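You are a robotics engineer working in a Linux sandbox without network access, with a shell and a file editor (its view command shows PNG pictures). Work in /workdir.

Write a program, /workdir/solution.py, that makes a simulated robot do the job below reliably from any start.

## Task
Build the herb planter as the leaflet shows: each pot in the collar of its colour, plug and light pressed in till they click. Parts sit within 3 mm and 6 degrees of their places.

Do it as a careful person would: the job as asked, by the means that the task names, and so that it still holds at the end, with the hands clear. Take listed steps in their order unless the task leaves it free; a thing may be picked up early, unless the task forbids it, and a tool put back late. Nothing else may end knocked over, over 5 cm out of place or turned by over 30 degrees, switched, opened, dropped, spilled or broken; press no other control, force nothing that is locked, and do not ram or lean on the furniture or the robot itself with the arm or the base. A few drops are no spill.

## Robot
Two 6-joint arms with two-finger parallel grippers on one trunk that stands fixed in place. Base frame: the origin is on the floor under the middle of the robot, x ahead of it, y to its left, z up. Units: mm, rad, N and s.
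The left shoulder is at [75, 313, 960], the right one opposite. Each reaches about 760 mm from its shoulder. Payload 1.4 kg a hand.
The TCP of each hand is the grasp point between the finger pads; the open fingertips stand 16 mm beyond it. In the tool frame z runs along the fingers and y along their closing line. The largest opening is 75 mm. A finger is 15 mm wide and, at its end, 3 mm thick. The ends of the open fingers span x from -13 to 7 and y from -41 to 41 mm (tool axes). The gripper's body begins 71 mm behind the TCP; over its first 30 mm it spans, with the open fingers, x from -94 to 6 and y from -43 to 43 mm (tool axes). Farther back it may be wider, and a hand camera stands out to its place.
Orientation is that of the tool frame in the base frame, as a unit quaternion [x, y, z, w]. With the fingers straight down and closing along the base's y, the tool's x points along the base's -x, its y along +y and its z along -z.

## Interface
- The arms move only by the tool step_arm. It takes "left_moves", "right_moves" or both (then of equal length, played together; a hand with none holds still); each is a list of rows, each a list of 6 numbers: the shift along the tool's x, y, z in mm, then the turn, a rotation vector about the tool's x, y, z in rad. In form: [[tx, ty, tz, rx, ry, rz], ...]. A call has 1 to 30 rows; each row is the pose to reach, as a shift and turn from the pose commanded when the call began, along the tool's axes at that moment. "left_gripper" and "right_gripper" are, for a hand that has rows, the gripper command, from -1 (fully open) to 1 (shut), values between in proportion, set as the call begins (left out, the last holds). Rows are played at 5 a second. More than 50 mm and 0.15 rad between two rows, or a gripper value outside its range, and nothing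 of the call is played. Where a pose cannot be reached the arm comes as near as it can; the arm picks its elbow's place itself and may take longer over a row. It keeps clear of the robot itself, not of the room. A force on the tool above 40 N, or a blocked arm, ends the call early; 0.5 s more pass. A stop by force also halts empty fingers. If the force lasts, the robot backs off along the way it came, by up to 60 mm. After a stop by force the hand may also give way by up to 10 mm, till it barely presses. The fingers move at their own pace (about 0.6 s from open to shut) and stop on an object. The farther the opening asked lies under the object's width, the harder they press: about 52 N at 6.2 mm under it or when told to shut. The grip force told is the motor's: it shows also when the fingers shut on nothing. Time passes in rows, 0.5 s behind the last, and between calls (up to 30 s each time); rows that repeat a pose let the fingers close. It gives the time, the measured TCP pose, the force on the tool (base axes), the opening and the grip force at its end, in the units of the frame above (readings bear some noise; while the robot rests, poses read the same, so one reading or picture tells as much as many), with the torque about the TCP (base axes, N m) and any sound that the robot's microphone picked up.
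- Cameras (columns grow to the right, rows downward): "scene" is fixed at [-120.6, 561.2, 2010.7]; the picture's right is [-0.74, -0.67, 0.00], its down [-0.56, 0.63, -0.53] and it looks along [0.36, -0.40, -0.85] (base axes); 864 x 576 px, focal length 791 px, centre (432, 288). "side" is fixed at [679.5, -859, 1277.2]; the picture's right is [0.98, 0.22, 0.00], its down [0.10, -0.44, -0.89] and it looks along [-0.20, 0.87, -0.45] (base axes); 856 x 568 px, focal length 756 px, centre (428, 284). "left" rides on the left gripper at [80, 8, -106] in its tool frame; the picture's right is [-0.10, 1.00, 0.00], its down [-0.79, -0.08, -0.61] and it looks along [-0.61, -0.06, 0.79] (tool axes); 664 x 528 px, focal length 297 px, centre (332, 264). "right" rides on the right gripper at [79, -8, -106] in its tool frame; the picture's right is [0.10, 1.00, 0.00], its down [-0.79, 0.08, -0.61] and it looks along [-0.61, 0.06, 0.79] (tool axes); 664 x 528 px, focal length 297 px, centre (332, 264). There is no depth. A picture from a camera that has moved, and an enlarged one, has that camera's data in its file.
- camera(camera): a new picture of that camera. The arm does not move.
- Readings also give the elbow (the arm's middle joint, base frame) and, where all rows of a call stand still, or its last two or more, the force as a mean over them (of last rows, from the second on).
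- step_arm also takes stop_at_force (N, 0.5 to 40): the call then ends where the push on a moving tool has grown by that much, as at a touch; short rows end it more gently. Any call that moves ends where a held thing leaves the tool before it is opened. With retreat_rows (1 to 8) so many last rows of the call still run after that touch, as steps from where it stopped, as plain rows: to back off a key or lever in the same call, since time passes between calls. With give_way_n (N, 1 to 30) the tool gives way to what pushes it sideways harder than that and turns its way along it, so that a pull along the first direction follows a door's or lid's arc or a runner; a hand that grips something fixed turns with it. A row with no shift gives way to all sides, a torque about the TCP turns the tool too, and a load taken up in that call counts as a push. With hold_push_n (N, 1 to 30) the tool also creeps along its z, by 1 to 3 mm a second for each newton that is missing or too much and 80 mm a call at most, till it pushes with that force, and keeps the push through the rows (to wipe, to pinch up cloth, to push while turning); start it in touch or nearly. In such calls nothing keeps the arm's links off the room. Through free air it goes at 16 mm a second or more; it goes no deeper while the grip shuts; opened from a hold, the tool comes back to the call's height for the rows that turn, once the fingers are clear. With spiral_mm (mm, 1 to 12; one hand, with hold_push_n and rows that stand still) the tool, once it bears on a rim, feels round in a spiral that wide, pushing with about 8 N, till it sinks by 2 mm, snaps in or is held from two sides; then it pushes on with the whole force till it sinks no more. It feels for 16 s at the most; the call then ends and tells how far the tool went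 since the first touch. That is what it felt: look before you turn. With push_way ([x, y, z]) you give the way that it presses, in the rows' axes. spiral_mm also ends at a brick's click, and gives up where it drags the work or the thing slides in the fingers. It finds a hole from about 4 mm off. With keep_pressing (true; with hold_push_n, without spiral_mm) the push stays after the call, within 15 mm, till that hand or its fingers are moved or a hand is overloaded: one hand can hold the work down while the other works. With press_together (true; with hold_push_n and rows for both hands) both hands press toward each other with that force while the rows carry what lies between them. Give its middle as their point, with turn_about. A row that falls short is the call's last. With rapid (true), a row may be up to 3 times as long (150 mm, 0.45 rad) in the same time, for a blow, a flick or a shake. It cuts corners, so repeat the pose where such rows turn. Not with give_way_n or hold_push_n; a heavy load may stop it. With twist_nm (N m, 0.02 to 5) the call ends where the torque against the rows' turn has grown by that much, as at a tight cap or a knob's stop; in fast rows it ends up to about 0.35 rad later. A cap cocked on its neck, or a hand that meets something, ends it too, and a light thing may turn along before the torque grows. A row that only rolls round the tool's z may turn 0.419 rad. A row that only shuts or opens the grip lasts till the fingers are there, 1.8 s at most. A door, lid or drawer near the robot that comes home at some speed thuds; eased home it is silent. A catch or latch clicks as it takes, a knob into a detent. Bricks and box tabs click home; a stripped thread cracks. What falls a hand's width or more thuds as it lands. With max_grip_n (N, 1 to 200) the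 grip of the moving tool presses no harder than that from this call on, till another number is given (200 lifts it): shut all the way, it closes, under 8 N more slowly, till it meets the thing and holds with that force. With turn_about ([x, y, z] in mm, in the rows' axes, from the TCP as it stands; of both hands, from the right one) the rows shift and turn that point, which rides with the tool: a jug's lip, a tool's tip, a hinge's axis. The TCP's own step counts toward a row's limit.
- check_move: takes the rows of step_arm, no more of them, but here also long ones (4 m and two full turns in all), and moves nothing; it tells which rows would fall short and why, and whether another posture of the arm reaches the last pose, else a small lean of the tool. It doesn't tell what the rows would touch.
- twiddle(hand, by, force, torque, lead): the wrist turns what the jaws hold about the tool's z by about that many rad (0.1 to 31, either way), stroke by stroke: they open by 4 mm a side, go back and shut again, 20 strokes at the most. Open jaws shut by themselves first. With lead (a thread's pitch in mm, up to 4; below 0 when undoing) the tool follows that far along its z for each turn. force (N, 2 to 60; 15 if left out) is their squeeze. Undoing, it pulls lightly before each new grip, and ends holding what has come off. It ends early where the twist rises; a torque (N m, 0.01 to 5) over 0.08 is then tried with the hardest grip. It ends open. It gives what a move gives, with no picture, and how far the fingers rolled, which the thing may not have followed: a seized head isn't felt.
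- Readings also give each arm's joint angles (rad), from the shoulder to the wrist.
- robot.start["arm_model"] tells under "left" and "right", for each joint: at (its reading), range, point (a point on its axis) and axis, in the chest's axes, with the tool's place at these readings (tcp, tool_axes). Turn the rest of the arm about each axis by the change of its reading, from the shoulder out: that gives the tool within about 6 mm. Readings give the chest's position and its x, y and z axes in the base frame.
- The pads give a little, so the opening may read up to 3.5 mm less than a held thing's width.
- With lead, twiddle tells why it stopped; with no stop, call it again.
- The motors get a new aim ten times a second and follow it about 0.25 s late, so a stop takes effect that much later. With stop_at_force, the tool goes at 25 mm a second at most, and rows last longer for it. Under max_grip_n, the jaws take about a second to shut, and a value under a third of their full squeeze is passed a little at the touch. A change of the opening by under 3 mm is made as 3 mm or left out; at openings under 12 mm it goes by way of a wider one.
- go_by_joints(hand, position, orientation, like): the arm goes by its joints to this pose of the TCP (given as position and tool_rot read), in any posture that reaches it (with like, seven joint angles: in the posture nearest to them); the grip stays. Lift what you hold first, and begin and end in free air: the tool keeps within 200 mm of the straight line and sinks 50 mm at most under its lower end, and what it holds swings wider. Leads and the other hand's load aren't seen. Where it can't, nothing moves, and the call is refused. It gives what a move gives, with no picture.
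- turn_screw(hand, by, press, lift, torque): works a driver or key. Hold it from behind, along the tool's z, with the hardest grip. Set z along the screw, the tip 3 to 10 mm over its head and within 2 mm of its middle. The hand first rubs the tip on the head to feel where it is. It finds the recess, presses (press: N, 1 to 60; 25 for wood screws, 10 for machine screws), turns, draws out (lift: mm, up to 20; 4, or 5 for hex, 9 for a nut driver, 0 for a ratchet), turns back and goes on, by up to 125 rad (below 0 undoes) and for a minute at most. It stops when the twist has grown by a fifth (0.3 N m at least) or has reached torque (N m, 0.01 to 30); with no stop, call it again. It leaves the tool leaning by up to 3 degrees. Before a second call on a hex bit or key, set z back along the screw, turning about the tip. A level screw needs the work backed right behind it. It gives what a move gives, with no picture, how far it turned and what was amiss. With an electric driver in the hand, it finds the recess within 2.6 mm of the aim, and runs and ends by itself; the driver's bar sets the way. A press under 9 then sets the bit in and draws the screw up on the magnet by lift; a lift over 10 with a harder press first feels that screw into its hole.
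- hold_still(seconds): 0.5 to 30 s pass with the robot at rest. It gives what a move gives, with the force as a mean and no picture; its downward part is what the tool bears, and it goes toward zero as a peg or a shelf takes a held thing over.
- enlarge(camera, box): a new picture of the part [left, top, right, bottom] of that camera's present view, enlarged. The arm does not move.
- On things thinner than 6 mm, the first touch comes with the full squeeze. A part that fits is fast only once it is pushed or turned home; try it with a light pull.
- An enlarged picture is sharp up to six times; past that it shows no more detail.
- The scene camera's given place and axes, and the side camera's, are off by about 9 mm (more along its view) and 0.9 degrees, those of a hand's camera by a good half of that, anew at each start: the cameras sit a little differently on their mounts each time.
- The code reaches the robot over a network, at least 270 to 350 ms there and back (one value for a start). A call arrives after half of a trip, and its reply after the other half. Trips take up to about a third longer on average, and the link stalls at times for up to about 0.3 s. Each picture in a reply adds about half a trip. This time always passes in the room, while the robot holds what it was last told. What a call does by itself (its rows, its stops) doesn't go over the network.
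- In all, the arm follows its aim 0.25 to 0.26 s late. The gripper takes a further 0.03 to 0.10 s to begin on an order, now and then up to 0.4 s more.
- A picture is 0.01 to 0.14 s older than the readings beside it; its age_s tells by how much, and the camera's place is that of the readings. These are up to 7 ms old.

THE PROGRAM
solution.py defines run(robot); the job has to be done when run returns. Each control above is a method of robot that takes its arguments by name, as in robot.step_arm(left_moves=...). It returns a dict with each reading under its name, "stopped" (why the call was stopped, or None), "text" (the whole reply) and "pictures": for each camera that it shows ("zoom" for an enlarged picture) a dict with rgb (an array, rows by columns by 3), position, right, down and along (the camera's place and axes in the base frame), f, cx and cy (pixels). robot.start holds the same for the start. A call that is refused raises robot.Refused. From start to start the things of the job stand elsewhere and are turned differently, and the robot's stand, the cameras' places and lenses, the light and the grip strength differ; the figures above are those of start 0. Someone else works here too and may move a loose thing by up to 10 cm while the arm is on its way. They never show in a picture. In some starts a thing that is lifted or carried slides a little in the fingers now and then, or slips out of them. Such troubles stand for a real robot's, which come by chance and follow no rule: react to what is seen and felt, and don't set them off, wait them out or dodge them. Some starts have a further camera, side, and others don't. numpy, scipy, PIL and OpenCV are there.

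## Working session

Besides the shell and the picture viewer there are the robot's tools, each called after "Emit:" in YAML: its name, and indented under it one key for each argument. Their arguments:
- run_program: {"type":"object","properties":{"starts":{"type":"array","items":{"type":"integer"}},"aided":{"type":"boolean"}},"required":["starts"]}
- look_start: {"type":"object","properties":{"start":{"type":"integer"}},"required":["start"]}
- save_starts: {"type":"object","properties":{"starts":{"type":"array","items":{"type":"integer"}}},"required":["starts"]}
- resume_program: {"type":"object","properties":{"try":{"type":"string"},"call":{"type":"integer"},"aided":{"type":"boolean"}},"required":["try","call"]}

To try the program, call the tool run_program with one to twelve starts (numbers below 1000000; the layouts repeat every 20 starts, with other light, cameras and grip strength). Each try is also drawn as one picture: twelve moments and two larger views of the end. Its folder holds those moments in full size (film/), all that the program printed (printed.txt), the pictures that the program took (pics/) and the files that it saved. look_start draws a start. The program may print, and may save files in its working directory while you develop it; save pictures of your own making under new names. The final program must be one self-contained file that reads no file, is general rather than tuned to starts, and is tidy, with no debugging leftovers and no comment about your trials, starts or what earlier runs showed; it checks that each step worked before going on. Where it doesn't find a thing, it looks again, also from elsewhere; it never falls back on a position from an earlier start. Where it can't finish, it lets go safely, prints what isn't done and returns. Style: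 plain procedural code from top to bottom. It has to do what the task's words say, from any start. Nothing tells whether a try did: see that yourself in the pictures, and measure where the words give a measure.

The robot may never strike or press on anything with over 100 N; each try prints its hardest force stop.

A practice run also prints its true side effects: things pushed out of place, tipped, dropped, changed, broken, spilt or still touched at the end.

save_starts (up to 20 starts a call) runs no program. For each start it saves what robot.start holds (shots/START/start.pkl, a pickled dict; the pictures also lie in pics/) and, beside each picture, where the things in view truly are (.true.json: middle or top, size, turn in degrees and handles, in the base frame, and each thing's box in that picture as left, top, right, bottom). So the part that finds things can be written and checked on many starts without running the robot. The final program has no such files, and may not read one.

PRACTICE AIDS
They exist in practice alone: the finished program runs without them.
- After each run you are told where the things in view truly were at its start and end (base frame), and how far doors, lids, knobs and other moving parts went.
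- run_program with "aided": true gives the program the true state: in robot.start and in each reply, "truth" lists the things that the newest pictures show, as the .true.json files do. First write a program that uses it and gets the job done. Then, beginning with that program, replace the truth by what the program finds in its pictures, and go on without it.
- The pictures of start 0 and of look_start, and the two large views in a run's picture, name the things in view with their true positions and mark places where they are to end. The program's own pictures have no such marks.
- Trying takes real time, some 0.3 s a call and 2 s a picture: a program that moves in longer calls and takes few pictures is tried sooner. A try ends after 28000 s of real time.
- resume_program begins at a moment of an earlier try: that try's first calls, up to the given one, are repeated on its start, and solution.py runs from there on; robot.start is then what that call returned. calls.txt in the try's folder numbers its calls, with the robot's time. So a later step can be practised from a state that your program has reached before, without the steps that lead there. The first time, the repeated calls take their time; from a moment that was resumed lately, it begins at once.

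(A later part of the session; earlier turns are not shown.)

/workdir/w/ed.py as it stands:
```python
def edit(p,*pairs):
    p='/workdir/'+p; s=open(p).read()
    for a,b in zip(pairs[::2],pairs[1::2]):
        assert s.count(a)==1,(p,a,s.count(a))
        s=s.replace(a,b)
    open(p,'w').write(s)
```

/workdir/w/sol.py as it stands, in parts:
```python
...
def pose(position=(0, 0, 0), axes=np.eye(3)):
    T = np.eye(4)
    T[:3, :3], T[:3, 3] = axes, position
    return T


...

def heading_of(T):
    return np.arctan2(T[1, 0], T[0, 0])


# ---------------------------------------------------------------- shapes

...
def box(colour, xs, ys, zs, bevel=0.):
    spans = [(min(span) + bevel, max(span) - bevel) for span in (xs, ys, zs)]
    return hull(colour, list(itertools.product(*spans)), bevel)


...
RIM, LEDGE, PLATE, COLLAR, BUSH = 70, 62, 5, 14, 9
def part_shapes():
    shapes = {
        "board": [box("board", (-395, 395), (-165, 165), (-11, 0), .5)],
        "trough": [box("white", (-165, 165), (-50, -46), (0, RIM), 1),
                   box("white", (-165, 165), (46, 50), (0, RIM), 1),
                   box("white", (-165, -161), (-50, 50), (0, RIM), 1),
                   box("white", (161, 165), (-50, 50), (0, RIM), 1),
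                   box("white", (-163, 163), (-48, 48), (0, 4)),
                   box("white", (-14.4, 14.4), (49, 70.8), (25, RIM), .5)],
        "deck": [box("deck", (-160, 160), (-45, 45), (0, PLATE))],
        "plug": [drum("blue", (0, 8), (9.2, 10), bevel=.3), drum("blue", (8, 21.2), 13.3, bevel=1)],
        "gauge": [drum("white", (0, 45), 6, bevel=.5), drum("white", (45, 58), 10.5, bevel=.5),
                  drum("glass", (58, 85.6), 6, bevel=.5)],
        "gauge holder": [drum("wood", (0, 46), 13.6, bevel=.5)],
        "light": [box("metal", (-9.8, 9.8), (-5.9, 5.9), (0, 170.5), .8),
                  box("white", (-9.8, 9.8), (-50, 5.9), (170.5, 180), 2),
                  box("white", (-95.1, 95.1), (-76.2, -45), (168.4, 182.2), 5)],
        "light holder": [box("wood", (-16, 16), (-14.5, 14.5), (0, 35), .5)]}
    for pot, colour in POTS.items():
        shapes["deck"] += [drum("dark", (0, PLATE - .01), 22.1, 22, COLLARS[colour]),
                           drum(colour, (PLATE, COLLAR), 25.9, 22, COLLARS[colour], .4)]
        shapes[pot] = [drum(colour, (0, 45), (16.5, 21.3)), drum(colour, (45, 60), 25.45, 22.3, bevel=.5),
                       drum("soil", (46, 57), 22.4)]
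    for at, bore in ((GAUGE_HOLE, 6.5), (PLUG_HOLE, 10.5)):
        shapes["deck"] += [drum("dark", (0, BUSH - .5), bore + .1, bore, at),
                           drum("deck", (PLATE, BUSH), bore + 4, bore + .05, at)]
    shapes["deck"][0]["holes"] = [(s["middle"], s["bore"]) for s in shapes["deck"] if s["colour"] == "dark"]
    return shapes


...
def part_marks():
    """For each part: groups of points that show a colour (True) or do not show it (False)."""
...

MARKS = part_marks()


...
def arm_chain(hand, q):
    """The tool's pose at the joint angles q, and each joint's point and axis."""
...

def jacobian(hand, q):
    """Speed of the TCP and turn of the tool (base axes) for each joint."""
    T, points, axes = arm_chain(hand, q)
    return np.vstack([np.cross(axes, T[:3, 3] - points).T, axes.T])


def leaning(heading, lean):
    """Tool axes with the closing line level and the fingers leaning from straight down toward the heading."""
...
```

```bash
cd /workdir; cat src/p6_steps.py; cat w/rec.py; cat w/k3.py; cat w/mk.sh w/lg.sh w/ed.py
```

```text
# ---------------------------------------------------------------- the steps

CLICKING = ("plug", "light")
CLICKED = set()


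def look(robot, name, point, radius, which=None):
    """Corrects the world by close-ups of the place, and makes sure that the part is not gone from it."""
    for camera in cameras()[2:]:
        loosen(camera + " camera", .3, .015)
    for part in anchors()[1:]:
        loosen(part, .15, .05)
    pictures, before = pictures_of(robot, point, radius, which), snapshot()
    match = fit(pictures, anchors())[name]
    if PARENT[name] in SIDES and match[0].sum() < .62 * match[1].sum():     # it may have slid in the fingers
        unslid = snapshot()
        restore(before)
        loosen(name, 6, 6)
        slid = fit(pictures, anchors())[name]
        if slid[0].sum() > max(1.25 * match[0].sum() + 10, .55 * slid[1].sum()):
            match = slid
        else:
            restore(unslid)
    if is_gone(match):
        raise Trouble(f"the {name} is not where it was")


def look_at(robot, name, margin, which=None):
    points = outline(solids_of(name))
    radius = np.linalg.norm(np.ptp(points, axis=0)) / 2
    look(robot, name, (points.min(0) + points.max(0)) / 2, min(radius + margin, 170), which)


def foot_of(name):
    return frame(160, 45, 0, pitch=400) if name == "deck" else np.zeros((1, 3))


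def miss_of(name, place):
    """How far the part's foot is from the place: sideways, and above it."""
    miss = carried(where(name), foot_of(name)) - carried(pose_of(place), foot_of(name))
    return np.linalg.norm(miss[:, :2], axis=1).max(), miss[:, 2].max()


def depth_in(name, place):
    """How deep the part's foot sticks in the place."""
    aside, above = miss_of(name, place)
    return place.depth - above if aside < 12 else -np.inf


def is_done(name):
    if not is_known(name) or PARENT[name] != SPECS[name].host:
        return False
    if name in CLICKING:
        return name in CLICKED
    return np.hypot(*miss_of(name, seat_of(name))) < 2.8 and tilt_of(POSE[name]) < 5 * DEG


def draw_out(robot, hand, name, depth):
    """Draws a part out of its socket by a light pull along it; any sideways force would wedge it."""
    clear, pull = where(name)[2, 3] + depth + 3, 2.5
    for _ in range(14):
        foot = where(name)[:3, 3]
        if foot[2] > clear:
            return
        go(robot, hand, dithered([JOINTS[hand] - SAG[hand] + push_for(hand, foot, pull * UP)] * 3, 1, 6))
        pull = 3 if where(name)[2, 3] > foot[2] + 3 else min(pull + 1, 8)
    raise Trouble(f"the {name} does not come out")


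def lift(robot, hand, name, depth):
    """Lifts the held part clear of what it sticks in so deep."""
    lifted = shifted(where(hand), (depth + 23) * UP)
    if name == "light":
        draw_out(robot, hand, name, depth)
    glide(robot, hand, lifted, 3)
    settle(robot, hand, lifted, 6, 1)


def pick_up(robot, name, grip):
    hand, hold = grip.hand, grip.hold
    TRIED[name, hand].append(where(name) @ grip.pose)
    set_grip(robot, hand, hold.width + 18)
    hovers = [backed_off(where(name) @ grip.pose, back) for back in (70, 58, 45)]
    travel(robot, hand, next((T for T in hovers if slack(hand, T) > -.08), hovers[-1]))
    for back in (30, 0):
        loosen(name, (1, 1, 0), 0)
        look_at(robot, name, 45, [hand, "scene"])
        glide(robot, hand, backed_off(where(name) @ grip.pose, back))
        settle(robot, hand, backed_off(where(name) @ grip.pose, back), 1.2, 1.1)
    look_at(robot, name, 25, [hand])
    settle(robot, hand, where(name) @ grip.pose, 1.2, 1.1)
    if not -6 < set_grip(robot, hand, 0, hold.squeeze) - hold.width < 3:
        let_go(robot, hand, hold.width + 18)
        raise Trouble(f"the fingers did not meet the {name} squarely")
    holder = name + " holder"
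    held = holder in POSE and np.linalg.norm((where(name) - where(holder))[:3, 3]) < 6
    leave_holder(name)
    depth = SPECS[name].depth if held or PARENT[name] != "board" else 0
    MOVED[name] = grip, Place(PARENT[name], POSE[name], depth)
    set_thing(name, hand, where(name), 1.5, 1.5)
    lift(robot, hand, name, depth)
    look_at(robot, name, 25, [hand, "scene"])


def feel_in(robot, hand, T, foot, radius, force=2.):
    """Lowers the tool to T, where the foot of its load touches, and spirals round there under a light push."""
    push = push_for(hand, foot, -force * UP)
    spiral = [aim_for(hand, shifted(T, radius * k / 21 * turn([0, 0, k * .9])[0])) - SAG[hand] + push * min(1, k / 3)
              for k in range(22)]
    play(robot, hand, dithered(line_to(hand, T, 1.5) + spiral + [aim_for(hand, T) - SAG[hand] + push], 1.1, 4))


def put_in(robot, hand, name, place):
    """Carries the held part to the place and lowers it in, while the other hand's camera watches."""
    depth = place.depth

    def tool_at(height):
        return shifted(pose_of(place), height * UP) @ inverse(POSE[name])

    def check(slip):
        loosen(name, slip, slip)
        loosen("trough", (slip, slip, 0), (0, 0, slip / 4))
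        look(robot, name, pose_of(place)[:3, 3] + (depth + 10) * UP, 170 if name == "deck" else 65)
        return miss_of(name, place)

    travel(robot, hand, tool_at(depth + 25))
    mouth = frame(160, 45, depth + 1) if name == "deck" else ring(max(SPECS[name].hold.width / 2, 14), depth + 3)
    with contextlib.suppress(Trouble):
        travel(robot, OTHER[hand], viewpoint(OTHER[hand], carried(pose_of(place), mouth), tool_at(0)))
    settle(robot, hand, tool_at(depth + 25), 3)
    check(3)
    for attempt in range(5):
        for _ in range(3):
            settle(robot, hand, tool_at(depth + 6), 1., 1.3, carried(POSE[name], foot_of(name)), 2)
            if check(.5)[0] < (3 if name in POTS or not depth else 1.2):
                break
        if not depth:
            break
        if name in POTS:
            glide(robot, hand, tool_at(depth - 12), 2)
        else:
            feel_in(robot, hand, tool_at(depth - .5), where(name)[:3, 3], 1.5 + .5 * attempt)
        if check(1.5)[1] < depth - 2.5:
            break
    else:
        raise Trouble(f"the {name} does not go in")
    glide(robot, hand, tool_at(-3), 2)
    check(1.5)


def press_home(robot, hand, name, since):
    """Presses the held part straight down, harder each time, till it clicks."""
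    point = carried(where(name), (0, -8 if name == "light" else 0, 0))      # the light's socket overhangs the trough
    for force in (15, 21, 26, 30, 34, 38):
        if not clicked(since):
            rest, push = JOINTS[hand] - SAG[hand], push_for(hand, point, -force * UP)
            play(robot, hand, [rest + push * part for part in (.2, .4, .6, .75, .9, 1, 1, 1, .75, .5, .25, 0)])
    if clicked(since):
        CLICKED.add(name)


def clicked(since):
    return any(line.startswith("heard") and ("snap" in line or "click" in line)
               for text in HEARD[since:] for line in text.splitlines())


def let_go(robot, hand, opening):
    """Eases the arm, opens the fingers and draws them away."""
    glide(robot, hand, where(hand))
    set_grip(robot, hand, opening)
    glide(robot, hand, backed_off(where(hand), 45), 3)


def release(robot, hand, name, place):
    if name in CLICKED:
        set_thing(name, place.host, pose_of(place), .3, .3)
    else:
        set_thing(name, place.host, where(name), 2, 2)
    let_go(robot, hand, MOVED[name][0].hold.width + (7 if place.depth else 18))
    look_at(robot, name, 25)


def move_part(robot, name):
    """Brings the part to its seat or, if no arm reaches both the part and the seat, to a spot between the arms."""
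    grip, place = plan_move(name, seat_of(name))
    if grip is None:
        grip, place = plan_move(name, free_spot(name))
    if grip is None:
        raise Trouble(f"the {name} is out of reach")
    pick_up(robot, name, grip)
    since = len(HEARD)
    put_in(robot, grip.hand, name, place)
    if name in CLICKING and place.depth:
        press_home(robot, grip.hand, name, since)
    release(robot, grip.hand, name, place)


def empty_hands(robot):
    """Puts what a hand still holds back where it was taken from."""
    for hand in SIDES:
        for name in load_of(hand):
            grip, origin = MOVED[name]
            if set_grip(robot, hand, 0, grip.hold.squeeze) < grip.hold.width / 2:
                forget(name)
                set_grip(robot, hand, OPEN / 2)
                continue
            travel(robot, OTHER[hand], lookout(OTHER[hand], 1))
            if depth_in(name, origin) > 0:
                glide(robot, hand, shifted(where(hand), -miss_of(name, origin)[1] * UP), 2)
            else:
                if depth_in(name, seat_of(name)) > -20:
                    lift(robot, hand, name, depth_in(name, seat_of(name)))
                put_in(robot, hand, name, origin)
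            release(robot, hand, name, origin)


def run(robot):
    start_world(robot.start)
    for table in (CLICKED, MOVED, TRIED):
        table.clear()
    to_do = list(SPECS)
    for _ in range(22):
        try:
            empty_hands(robot)
            if "board" not in POSE:
                survey(robot)
            take_stock(robot)
            to_do = [name for name in SPECS if not is_done(name)]
            if not to_do:
                break
            move_part(robot, to_do[0])
        except (Trouble, robot.Refused) as trouble:
            print("Trouble:", trouble)
    print("Not done: " + ", ".join(to_do) if to_do else "The planter is built.")
"""dev wrapper: records robot calls for offline replay, logs fits"""
import sys,pickle,time,numpy as np,cv2
import sol as S
from dbg import six,fmt,overlay
from lm import sheet
class Stop(Exception): pass
class Rec:
    def __init__(s,robot): s.robot=robot; s.start=robot.start; s.Refused=robot.Refused; s.f=open('rec.pkl','wb'); pickle.dump(('start',{},robot.start),s.f); s.n=0
    def __getattr__(s,n):
        def call(**kw):
            r=getattr(s.robot,n)(**kw); s.n+=1; pickle.dump((n,kw,r),s.f); s.f.flush(); return r
        return call
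def load(p):
    out=[]
    with open(p,'rb') as f:
        while True:
            try: out.append(pickle.load(f))
            except EOFError: return out
class Replay:
    class Refused(Exception): pass
    def __init__(s,p): s.L=load(p); s.start=s.L[0][2]; s.n=0
    def __getattr__(s,n):
        def call(**kw):
            if n=='step_arm':
                if s.n+1<len(s.L) and s.L[s.n+1][0]=='step_arm' and s.L[s.n+1][1].keys()==kw.keys(): s.n+=1
                return [e for e in s.L[:s.n+1] if e[0] in('step_arm','start')][-1][2]
            s.n+=1
            while s.n<len(s.L) and s.L[s.n][0]=='step_arm': S.take_readings(s.L[s.n][2]); s.n+=1
            if s.n>=len(s.L): raise EOFError
            m,k,r=s.L[s.n]
            if m!=n or k.get('camera')!=kw.get('camera'): raise EOFError((s.n,m,n))
            return r
        return call
def instrument(robot,logf,save=None):
    """logs the main calls of sol; save: folder for overlays"""
    import os
    out=open(logf,'w') if isinstance(logf,str) else logf
    cur={'name':None,'place':None}; t0=time.time()
    def L(*a): print(f'[{robot.n}]',*a,file=out,flush=True)
    def off():
        n=cur['name']
        if n is None or not S.is_known(n) or not S.is_known(cur['place'].host): return ''
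        o=S.as_step(S.inverse(S.pose_of(cur['place']))@S.where(n)); o[3:]*=57.3
        if abs(o[:2]).max()<40: return 'off '+str(o.round(1))
        if S.PARENT[n] in S.SIDES: return 'inhand '+str(six(S.inverse(S.POSE[n])).round(1))
        return 'at '+str(six(S.where(n)).round(1))
    def wrap(n,after=None,before=None):
        f=getattr(S,n)
        def g(*a,**k):
            b=before(*a,**k) if before else None
            r=f(*a,**k)
            if after: after(r,b,*a,**k)
            return r
        setattr(S,n,g)
    def pm(r,b,name,*a):
        if r[0] is None: return L('PLAN',name,'none')
        cur['name']=name; cur['place']=r[1]; T=S.where(name)@r[0].pose; z=T[:3,2]
        L('PLAN',name,r[0].hand,f'head {np.degrees(np.arctan2(z[1],z[0])):.0f} lean {np.degrees(np.arccos(-z[2])):.0f} spin {np.degrees(S.heading_of(r[1].pose)):.0f} to {r[1].host} t {time.time()-t0:.0f}')
    wrap('plan_move',pm)
    def af(r,b,pics,names,*a,**k):
        n=cur['name']; d=''
        for h in S.SIDES:
            if any(p['camera']==h for p in pics): d+=f' d{h[0].upper()} {six(S.inverse(b[h])@S.where(h))[:3].round(1)}'
        L(' fit',''.join(p['camera'][:2] for p in pics),' '.join('%s:%d/%d/%d'%(k[:3],*v.sum(1)) for k,v in r.items() if k==n or len(r)==1 or k==getattr(S.SPECS.get(n),'host','trough')),off(),d)
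        if save:
            pickle.dump((robot.n,n,[p['camera'] for p in pics],dict(S.JOINTS),{k:S.where(k) for k in [*S.SIDES,*S.placed_things()]},dict(S.PARENT),r),open('states.pkl','ab'))
            os.makedirs(save,exist_ok=True)
            for k,p in enumerate(pics): cv2.imwrite(f'{save}/{robot.n:03d}_{k}{p["camera"]}.jpg',overlay(p,list(names))[...,::-1],[1,92])
    wrap('fit',af,lambda *a,**k:{h:S.where(h) for h in S.SIDES})
    def mv(tag):
        def f(r,b,rb,h,T,*a,**k):
            L(' '+tag,h[0],'miss',(S.where(h)[:3,3]-T[:3,3]).round(1),'F',S.READ[h+'_contact_force'],'w',S.READ[h+'_grip_width'],off() if S.load_of(h) else '',S.READ['stopped'] or '')
        return f
    for n in('travel','settle','glide','feel_in'): wrap(n,mv(n))
    wrap('set_grip',lambda r,b,rb,h,*a,**k:L(' grip',h[0],a,r,S.READ[h+'_grip_force']))
    def pl(r,b,rb,h,*a,**k):
        for l in S.READ['text'].split('\n'):
            if l.strip() and not l.startswith(('stops so far','clock','left_','right_','chest','left joints','right joints')): L('  TEXT',l)
    wrap('play',pl)
    def st(*a,**k): save_state(robot.n); L('STATE',robot.n); cur['name']=None
    wrap('empty_hands',None,st)
    wrap('take_stock',lambda r,b,*a:L('STOCK done:',[n[:5] for n in S.SPECS if S.is_done(n)]))
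    wrap('find',lambda r,b,p,n:L('FIND',n,r,six(S.where(n)).round(1) if r else ''))
    wrap('draw_out',lambda r,b,rb,h,*a:L('DRAWN',robot.n-b),lambda *a:robot.n)
    wrap('press_home',lambda r,b,*a:L('PRESSED',S.CLICKED))
    seen=[]
    def pr(*a):
        L('PRINT',*a); seen.append(a)
        if len(seen)<5 or 'Trouble' not in a[0]: print(f'[{robot.n}]',*a)
        if len(seen)>=5 and len(set(map(str,seen[-5:])))==1: raise Stop
    S.print=pr
    return L,cur,off,wrap
def true_world():
    U=S.upright; D=S.DEG
    S.set_thing('board',None,U(550,-70,761,-90*D),0,0)
    for n,T in {'trough':U(580,-70,761,-90*D),'deck':U(550,175,773,0),'basil pot':U(430,-400,761),'chive pot':U(430,-315,761),'thyme pot':U(425,280,761),'parsley pot':U(510,280,761),'plug':U(505,-320,761),'gauge':U(585,280,763),'light':U(635.5,-360,761,-90*D)}.items():
        S.set_thing(n,'board',T,*((2,1) if n=='light' else (.3,.1)))
        if n+' holder' in S.SHAPES: S.set_thing(n+' holder',n,S.shifted(T,-S.STANDING[n][0]*S.UP),0,0)
STATE=['POSE','PARENT','READ','JOINTS','JOINT_ERROR','COMMAND','SAG','LAST_VIEW','MOVED','TRIED']
def save_state(n): pickle.dump(({k:dict(getattr(S,k)) for k in STATE},S.DOUBT.copy(),set(S.CLICKED)),open(f'state{n}.pkl','wb'))
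def load_state(p):
    t,d,c=pickle.load(open(p,'rb')); S.CLICKED.clear(); S.CLICKED.update(c); S.SHAPES.update(S.part_shapes())
    for k in t: getattr(S,k).clear(); getattr(S,k).update(t[k])
    S.DOUBT[:]=d
def full(robot,state=None):
    robot=Rec(robot)
    if state:
        run,n=state; load_state(f'/workdir/runs/{run}/state{n}.pkl'); robot.n=n; moved,cl=dict(S.MOVED),set(S.CLICKED)
        S.start_world=lambda s:None
        class Keep(dict):
            def clear(s): pass
        class KeepS(set):
            def clear(s): pass
        import collections
        class KeepD(collections.defaultdict):
            def clear(s): pass
        S.TRIED=KeepD(list,S.TRIED); S.MOVED=Keep(moved); S.CLICKED=KeepS(cl)
    t=time.time(); instrument(robot,'log.txt','ov'); 
    try: S.run(robot)
    except Stop: print('dev stop')
    except Exception:
        import traceback; open('crash.txt','w').write(traceback.format_exc()); print('CRASH',traceback.format_exc().splitlines()[-1][:100])
    print('real s',round(time.time()-t),'cpu',round(time.process_time()))
import rec,sol as S,numpy as np,re,time,sys
for s in sys.argv[1].split(','):
    run=f'/workdir/runs/029_start{s}'
    t=open(run+'/log.txt').read(); out=[]
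    for name in S.SPECS:
        if 'PLAN '+name not in t: continue
        i=t.index('PLAN '+name); n=int(re.findall(r'STATE (\d+)',t[:i])[-1]); 
        if n==0: n=int(re.findall(r'STATE (\d+)',t[i:])[0]); continue
        rec.load_state(f'{run}/state{n}.pkl'); t0=time.time()
        g,pl=S.plan_move(name,S.seat_of(name))
        if g is None: g,pl=S.plan_move(name,S.free_spot(name))
        if g is None: out.append(name+' NONE'); continue
        z=(S.where(name)@g.pose)[:3,2]
        out.append(f'{name[:3]} {g.hand[0]} h{np.degrees(np.arctan2(z[1],z[0])):.0f} l{np.degrees(np.arccos(-z[2])):.0f} {pl.host[0]} {time.time()-t0:.0f}s')
    print(s,' | '.join(out),flush=True)
cat /workdir/src/p[0-9]*.py > /workdir/w/sol.py
# compact log view: lg.sh run from to
grep -v "TEXT$\|TEXT $" /workdir/runs/$1/log.txt | sed -e 's/  */ /g' -e 's/\[ /[/g' -e 's/ \]/]/g' -e 's/ F \[[^]]*\]//' -e 's/ w [0-9.]*//' | awk -F'[][]' -v a=${2:-0} -v b=${3:-9999} '$2>=a && $2<=b' | cut -c1-${4:-150}
def edit(p,*pairs):
    p='/workdir/'+p; s=open(p).read()
    for a,b in zip(pairs[::2],pairs[1::2]):
        assert s.count(a)==1,(p,a,s.count(a))
        s=s.replace(a,b)
    open(p,'w').write(s)
```

```bash
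cd /workdir; cat w/k4.py; ls runs; for r in runs/029_start*; do grep -h "PLAN deck" $r/log.txt | head -2 | tr '\n' ' '; echo; done; for r in runs/033_start*; do grep -h "PLAN deck" $r/log.txt | head -3 | tr '\n' ' '; echo; done
```

```text
import rec,sol as S,numpy as np,glob,pickle
np.set_printoptions(precision=2,suppress=True,linewidth=200)
for s in (57,61):
    run=f'/workdir/runs/033_start{s}'; n=sorted(int(f.split('state')[-1][:-4]) for f in glob.glob(run+'/state[0-9]*.pkl'))[1]
    rec.load_state(f'{run}/state{n}.pkl'); S.set_thing('deck','board',S.where('board')@S.upright(-245,0,12,np.pi/2),1,1)
    st,goal=S.where('deck'),S.pose_of(S.seat_of('deck')); hand='left'
    for col in ('yellow','purple'):
      R=[]; hold=S.SPECS['deck'].hold._replace(at=(*S.COLLARS[col],6))
      for lean in range(20,66,5):
        for h in np.arange(-30,120,7.5):
            g=S.grip_on(hold,h*S.DEG,lean*S.DEG)
            sl=[S.slack(hand,T) for T in (st@g,S.backed_off(st@g,45),goal@g,S.shifted(goal,33*S.UP)@g,S.backed_off(goal@g,45))]
            if min(sl)>-.15: R.append((min(sl),lean,h,np.array(sl),S.crowding(hand,st@g,70,S.solids_of('deck'),S.obstacles_for(hand,['deck'])),S.crowding(hand,goal@g,59,[(goal,x) for x in S.SHAPES['deck']]+S.solids_of('trough'),S.obstacles_for(hand,['deck','trough']))))
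      for r in sorted([r for r in R if r[4]+r[5]<99],key=lambda r:-r[0])[:4]: print(s,col,r[1],r[2],r[3],'%.1f %.1f'%r[4:],np.degrees(S.aim_for(hand,st@S.grip_on(hold,r[2]*S.DEG,r[1]*S.DEG))).round(),np.degrees(S.aim_for(hand,goal@S.grip_on(hold,r[2]*S.DEG,r[1]*S.DEG))).round())
017_start1
018_start1
019_start1
020_start1
021_start1
022_start1
023_start1
024_start1
025_start1
026_start1
027_start0
027_start2
027_start3
027_start4
028_start0
028_start25
028_start26
028_start27
028_start28
028_start29
028_start3
028_start30
028_start31
028_start33
028_start34
028_start35
029_start41
029_start42
029_start43
029_start44
029_start45
029_start46
029_start47
029_start48
029_start49
029_start50
029_start51
029_start52
030_start48
031_start43
033_start53
033_start54
033_start55
033_start56
033_start57
033_start58
033_start59
033_start60
033_start61
033_start62
033_start65
033_start68
034_start56
035_start48
036_start56
037_start56
[16] PLAN deck left head 60 lean 45 spin 0 to trough t 56 
[16] PLAN deck left head 22 lean 50 spin 0 to trough t 61 
[16] PLAN deck left head 60 lean 45 spin 0 to trough t 67 
[16] PLAN deck left head 67 lean 45 spin 0 to trough t 61 
[16] PLAN deck left head 59 lean 45 spin 0 to trough t 58 
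[16] PLAN deck left head 67 lean 45 spin 0 to trough t 57 
[16] PLAN deck left head 68 lean 45 spin 0 to trough t 58 
[16] PLAN deck left head 22 lean 50 spin 0 to trough t 61 [341] PLAN deck right head 86 lean 52 spin 0 to trough t 1169 
[16] PLAN deck left head 60 lean 45 spin 0 to trough t 57 
[16] PLAN deck left head 67 lean 45 spin 0 to trough t 63 
[31] PLAN deck left head 52 lean 45 spin 0 to trough t 134 
[16] PLAN deck left head 67 lean 45 spin 0 to trough t 71 
[16] PLAN deck left head 66 lean 45 spin 0 to trough t 64 
[16] PLAN deck none [16] PLAN deck left head 15 lean 16 spin 0 to board t 62 [71] PLAN deck right head 33 lean 31 spin 0 to trough t 277 
[16] PLAN deck none [16] PLAN deck left head 22 lean 16 spin 0 to board t 63 [74] PLAN deck right head 40 lean 32 spin 0 to trough t 304 
[16] PLAN deck left head 60 lean 45 spin 0 to trough t 52 
[16] PLAN deck none [16] PLAN deck left head 15 lean 21 spin 0 to board t 64 [74] PLAN deck right head 40 lean 32 spin 0 to trough t 288 
[16] PLAN deck none [16] PLAN deck left head 14 lean 16 spin 0 to board t 64 [73] PLAN deck right head 39 lean 37 spin 0 to trough t 286 
[16] PLAN deck left head 60 lean 45 spin 0 to trough t 65 
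[16] PLAN deck none [16] PLAN deck left head 22 lean 20 spin 0 to board t 64 [71] PLAN deck right head 39 lean 36 spin 0 to trough t 276 
[16] PLAN deck none [16] PLAN deck left head 15 lean 20 spin 0 to board t 66 [76] PLAN deck right head 33 lean 31 spin 0 to trough t 276 
[16] PLAN deck none [16] PLAN deck left head 15 lean 15 spin 0 to board t 64 [75] PLAN deck right head 40 lean 32 spin 0 to trough t 280 
[16] PLAN deck none [16] PLAN deck left head -7 lean 15 spin 0 to board t 65 [83] PLAN deck right head 25 lean 31 spin 0 to trough t 345 
[16] PLAN deck none [16] PLAN deck left head 7 lean 21 spin 0 to board t 66 [67] PLAN deck right head 41 lean 32 spin 0 to trough t 256 
```

View /workdir/start0/pics/000_scene.png

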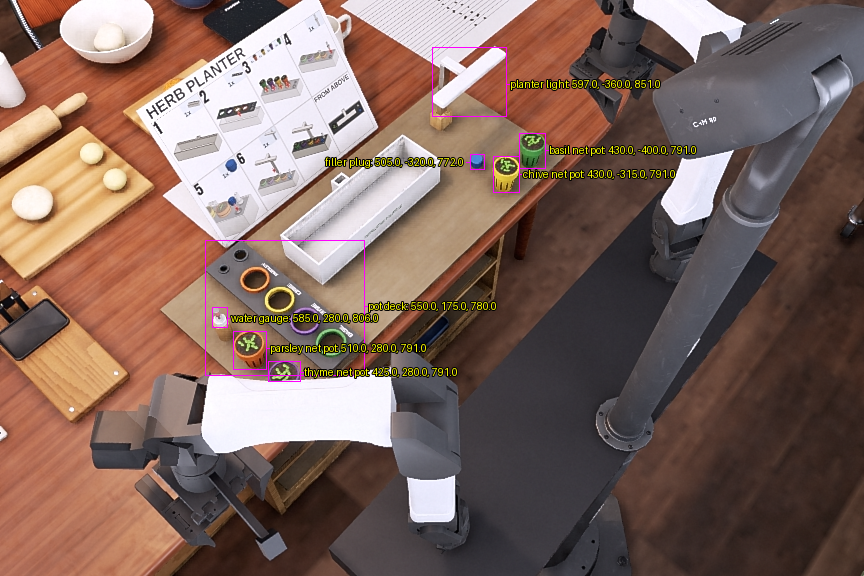

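```bash
cd /workdir; cp -r src src_v3; cat w/r6.py; cat w/slip.py | head -40; ls w; ls runs/033_start56 | head -30; cat w/sh.py
```

```text
import sys,time
from rec import *
from sol import *
TRUE={'trough':(0,30),'deck':(-245,0),'basil pot':(330,-120),'chive pot':(245,-120),'thyme pot':(-350,-125),'parsley pot':(-350,-40),'plug':(250,-45),'gauge':(-350,35),'light':(290,85.5)}
def rep(tag,sh=None):
    o=[]
    for n,t in TRUE.items():
        if not is_known(n): o.append(f'{n[:3]}:--'); continue
        e=np.linalg.norm((inverse(where('board'))@where(n))[:2,3]-t)
        o.append(f'{n[:3]}:{e:.0f}'+(f'/{share(sh[n])*100:.0f}' if sh and n in sh else ''))
    print(tag,' '.join(o),flush=True)
for run in sys.argv[1:]:
    t=time.time(); L=load(f'/workdir/runs/{run}/rec.pkl'); start_world(L[0][2]); it=iter(L[1:])
    def nxt(cam):
        for m,k,r in it:
            if m=='step_arm': take_readings(r); continue
            assert k['camera']==cam,(k,cam)
            return dict(r['pictures']['zoom' if m=='enlarge' else cam],camera=cam)
    assert find_board(nxt('scene'))
    P=[nxt('scene'),nxt('scene')]
    for p in P: fit([p],anchors(),4)
    for n in STANDING: find(P,n)
    rep(run[4:]+' s',fit(P,anchors()) if 0 else None)
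    for h in SIDES: fit([nxt(h)],[h])
    for k in range(3):
        P=[nxt('scene'),nxt('scene')]+[nxt(c) for c in cameras() if c!='scene']
        M=[fit([p],anchors(),4) for p in P]; M={n:sum(m[n] for m in M) for n in M[0]}
        for n in STANDING:
            if n not in M or is_gone(M[n]): print('   find',n,find(P,n))
        rep(f'   {k} {len(P)}',M)
        if all(is_known(n) for n in STANDING): break
    #print(time.time()-t)
import rec,numpy as np
from scipy.spatial.transform import Rotation as R
def go(robot,run,n,hand,force,off):
    L=rec.load(f'/workdir/runs/{run}/rec.pkl'); lift=L[n+2][1][hand+'_moves']
    A=R.from_quat(robot.start[hand+'_tool_rot']).as_matrix(); h=A[:,2]*[1,1,0]; h/=np.linalg.norm(h); p0=np.array(robot.start[hand+'_position'])
    if off:
        d=A.T@h*off
        r=robot.step_arm(**{hand+'_moves':[list(d+np.array([3,2,3])*(-1)**k*(11-k)/11)+[0,0,0] for k in range(12)]}); print('moved',((np.array(r[hand+'_position'])-p0)@np.c_[h,[0,0,1]]).round(1),end=' ')
    r=robot.step_arm(**{hand+'_moves':[[0]*6]*14,hand+'_gripper':1},max_grip_n=force); print(r[hand+'_grip_width'],r[hand+'_grip_force'],end=' ')
    for k in range(2):
        r=robot.step_arm(**{hand+'_moves':lift})
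        print('z',round(r[hand+'_position'][2]-p0[2]),r[hand+'_grip_width'],(r['stopped'] or '')[:18],[l for l in r['text'].split('\n') if l.startswith('heard')],end=' ')
        if r['stopped']: break
    robot.hold_still(seconds=3)
__pycache__
a.png
b.png
b1.py
ba.py
ba0.pkl
ba1.pkl
ba2.pkl
ba2.py
ba3.py
c.png
c1.txt
c16.txt
c18.txt
cal.py
cal1.pkl
cal16.pkl
cal18.pkl
cal2.py
cols.py
d.png
d1.py
d2.py
d3.py
d4.py
d5.py
dbg.py
dev.py
dim.py
ed.py
errm.py
fing.py
fing2.py
fing3.py
g1.py
g2.py
g3.py
g3a.pkl
g3b.pkl
g4.py
g5.py
g6.py
g7.py
g8.py
geo.py
hand.py
handfit.pkl
k1.py
k2.py
k3.py
k4.py
kin.py
lg.sh
lm.py
mk.sh
mont.py
n1.py
n2.py
o1.txt
o2.txt
old
r1.py
r2.py
r3.pkl
r3.py
r4.py
r5.py
r6.py
rec.py
rect.py
rp.py
scenes0.png
scenes12.png
scenes16.png
scenes4.png
scenes8.png
sh.py
slip.py
sol.py
t1.py
t2.py
vis.py
calls.txt
film
film.png
log.txt
ov
pics
printed.txt
rec.pkl
solution.py
state0.pkl
state142.pkl
state198.pkl
state223.pkl
state250.pkl
state275.pkl
state300.pkl
state326.pkl
state80.pkl
states.pkl
import sys,glob
from lm import *
run=sys.argv[1]; fs=[f for n in sys.argv[2].split(',') for f in sorted(glob.glob(f'/workdir/runs/{run}/ov/{n}*'))]
sheet('/workdir/w/a.png',[Image.open(f) for f in fs],int(sys.argv[3]) if len(sys.argv)>3 else 2,int(sys.argv[4]) if len(sys.argv)>4 else 640,[f.split('/')[-1] for f in fs])
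```

```bash
cd /workdir; for s in 53 54 55 58 59 60 62 65 68; do echo "== $s"; awk '/PLAN light/{f=1} f&&/ fit /{print; if(++n>=4) exit}' runs/033_start$s/log.txt | cut -c1-60 | tr '\n' '|'; echo; done
```

```text
== 53
[459]  fit risc tro:8/9/0 lig:196/217/0 at [ 639.2 -356.1  7|[463]  fit risc tro:8/8/0 lig:257/295/0 at [ 639.2 -356.2  7|[467]  fit ri tro:1/1/0 lig:107/196/11 at [ 639.2 -356.2  75|[483]  fit risc tro:13/13/0 lig:283/300/0 inhand [  0.2 -12.|
== 54
[559]  fit sc tro:69/69/0 lig:144/153/0 at [ 642.7 -359.2  7|[566]  fit risc tro:69/69/0 lig:261/391/0 at [ 642.8 -359.4 |[570]  fit ri tro:0/1/0 lig:151/296/59 at [ 642.7 -359.4  76|[588]  fit risc tro:32/32/0 lig:324/416/21 inhand [ -0.  -12|
== 55
[582]  fit risc tro:89/89/0 lig:176/236/0 at [ 640.1 -362.4 |[586]  fit risc tro:93/93/0 lig:247/313/0 at [ 640.1 -362.5 |[590]  fit ri tro:4/4/0 lig:151/217/22 at [ 640.  -362.3  75|[606]  fit risc tro:43/43/0 lig:289/345/21 inhand [  0.4  -7|
== 58
[583]  fit sc tro:72/72/0 lig:151/156/0 at [ 640.8 -359.9  7|[590]  fit risc tro:72/74/0 lig:291/417/0 at [ 640.8 -360.  |[594]  fit ri tro:1/1/0 lig:134/298/97 at [ 640.6 -359.6  76|[601]  fit sc tro:56/56/0  |
== 59
[528]  fit sc tro:89/89/0 lig:133/148/0 at [ 638.9 -359.   7|[532]  fit risc tro:92/92/0 lig:240/382/0 at [ 639.  -359.3 |[535]  fit ri tro:0/1/0 lig:166/305/51 at [ 638.9 -359.3  76|[552]  fit risc tro:42/42/0 lig:293/418/21 inhand [ -0.7  -9|
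== 60
[609]  fit sc tro:52/52/0 lig:108/179/8 at [ 641.8 -366.7  7|[616]  fit risc tro:51/53/0 lig:323/430/8 at [ 641.9 -367.  |[619]  fit ri tro:0/2/1 lig:190/293/33 at [ 642.  -367.   75|[635]  fit risc tro:28/28/0 lig:231/384/46 inhand [  0.2  -9|
== 62
[563]  fit risc tro:0/0/0 lig:262/335/0 at [ 636.7 -357.4  7|[568]  fit risc tro:4/4/0 lig:283/383/0 at [ 636.7 -357.5  7|[571]  fit ri tro:4/4/0 lig:228/340/15 at [ 636.6 -357.3  75|[587]  fit sc tro:76/79/3  |
== 65
[567]  fit risc tro:6/6/0 lig:203/264/0 at [ 640.6 -355.2  7|[573]  fit risc tro:7/8/0 lig:245/375/0 at [ 640.6 -355.2  7|[577]  fit ri tro:3/4/0 lig:120/230/44 at [ 640.5 -355.1  76|[596]  fit risc tro:13/13/0 lig:194/313/47 inhand [  0.2 -11|
== 68
[540]  fit risc tro:74/74/0 lig:223/291/0 at [ 639.5 -361.8 |[547]  fit risc tro:74/74/0 lig:255/409/0 at [ 639.5 -361.8 |[552]  fit ri tro:1/2/0 lig:113/323/124 at [ 639.4 -361.8  7|[559]  fit sc tro:74/74/0  |
```

```bash
cd /workdir/w; cat > e1.py <<'EOF'
from ed import edit
edit('src/p1_model.py',
'''def heading_of(T):
    return np.arctan2(T[1, 0], T[0, 0])


''','',
'''        "deck": [box("deck", (-160, 160), (-45, 45), (0, PLATE))],
''','''        "deck": [box("deck", (-160, 160), (-45, 45), (0, PLATE))],
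        "deck holder": [box("wood", (x - 5, x + 5), (-40, 40), (0, 11.9)) for x in (-92.5, 37.5)],
''',
'''def jacobian(hand, q):
    """Speed of the TCP and turn of the tool (base axes) for each joint."""
    T, points, axes = arm_chain(hand, q)
    return np.vstack([np.cross(axes, T[:3, 3] - points).T, axes.T])


''','',
'''MARKS = part_marks()
''','''MARKS = part_marks()
''')
edit('w/rec.py','S.heading_of(r[1].pose)','np.arctan2(r[1].pose[1,0],r[1].pose[0,0])')
EOF
python e1.py; grep -n "heading_of\|jacobian" *.py | grep -v "^sol.py\|^e1.py" | cut -c1-80; sed -n 1,60p g1.py; sed -n 1,40p rp.py
```

```text
k1.py:6:        J=S.jacobian(h,q); W=np.r_[np.array(r['right_contact_force'])/10
t2.py:13:        o+=f' {n[:3]} {f[0][0]:.2f} {f[0][1][:2,3].round().astype(int)}
import sys,pickle,numpy as np,rec,sol as S
np.set_printoptions(precision=2,suppress=True,linewidth=200)
def fits(run):
    L=rec.load(f'/workdir/runs/{run}/rec.pkl'); F=[]
    with open(f'/workdir/runs/{run}/fits.pkl','rb') as f:
        while True:
            try: F.append(pickle.load(f))
            except Exception: break
    return L,F
def setup(L,f):
    S.SHAPES.update(S.part_shapes()); S.restore(f['state'][0]); S.JOINTS.update(f['state'][1])
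    for h,w in f['state'][2].items(): S.READ[h+'_grip_width']=w
    return [dict(L[i][2]['pictures'][k],camera=c) for (i,k),c in f['pics']]
if __name__=='__main__':
    for s in range(41,53):
        try: L,F=fits(f'029_start{s}')
        except Exception as e: print(s,e); continue
        out=[]
        for f in F:
            if f['caller']=='look' and S.share(f['result'][f['part']])<.42: out.append(f"{f['n']}:{f['part'][:3]}{'G' if S.is_gone(f['result'][f['part']]) else ''}")
        print(s,sum(f['caller']=='look' for f in F),' '.join(out)[:400])
"""replays a recorded run with the present sol, dumping the state before each fit"""
import sys,pickle,numpy as np,time
import rec, sol as S
run=sys.argv[1]
L=rec.load(f'/workdir/runs/{run}/rec.pkl')
for i,(n,kw,r) in enumerate(L):
    for k,p in r.get('pictures',{}).items(): p['n']=(i,k)
class R:
    class Refused(Exception): pass
    start=L[0][2]; n=0
    def __getattr__(s,n):
        def call(**kw):
            s.n+=1
            if s.n>=len(L) or L[s.n][0]!=n or L[s.n][1].keys()!=kw.keys(): raise EOFError(s.n)
            return L[s.n][2]
        return call
robot=R(); out=open(f'/workdir/runs/{run}/fits.pkl','wb'); f=S.fit
def fit(pics,names,rounds=3):
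    b=(S.snapshot(),dict(S.JOINTS),{h:S.READ[h+'_grip_width'] for h in S.SIDES})
    r=f(pics,names,rounds)
    pickle.dump(dict(n=robot.n,state=b,pics=[(p['n'],p['camera']) for p in pics],names=list(names),rounds=rounds,result=r,caller=sys._getframe(1).f_code.co_name,part=sys._getframe(1).f_locals.get('name')),out); out.flush()
    return r
S.fit=fit; S.print=lambda *a:None
try: S.run(robot)
except EOFError as e: print(run,'ended at',e,'of',len(L),round(time.process_time()))
else: print(run,'done',robot.n,len(L),round(time.process_time()))
```

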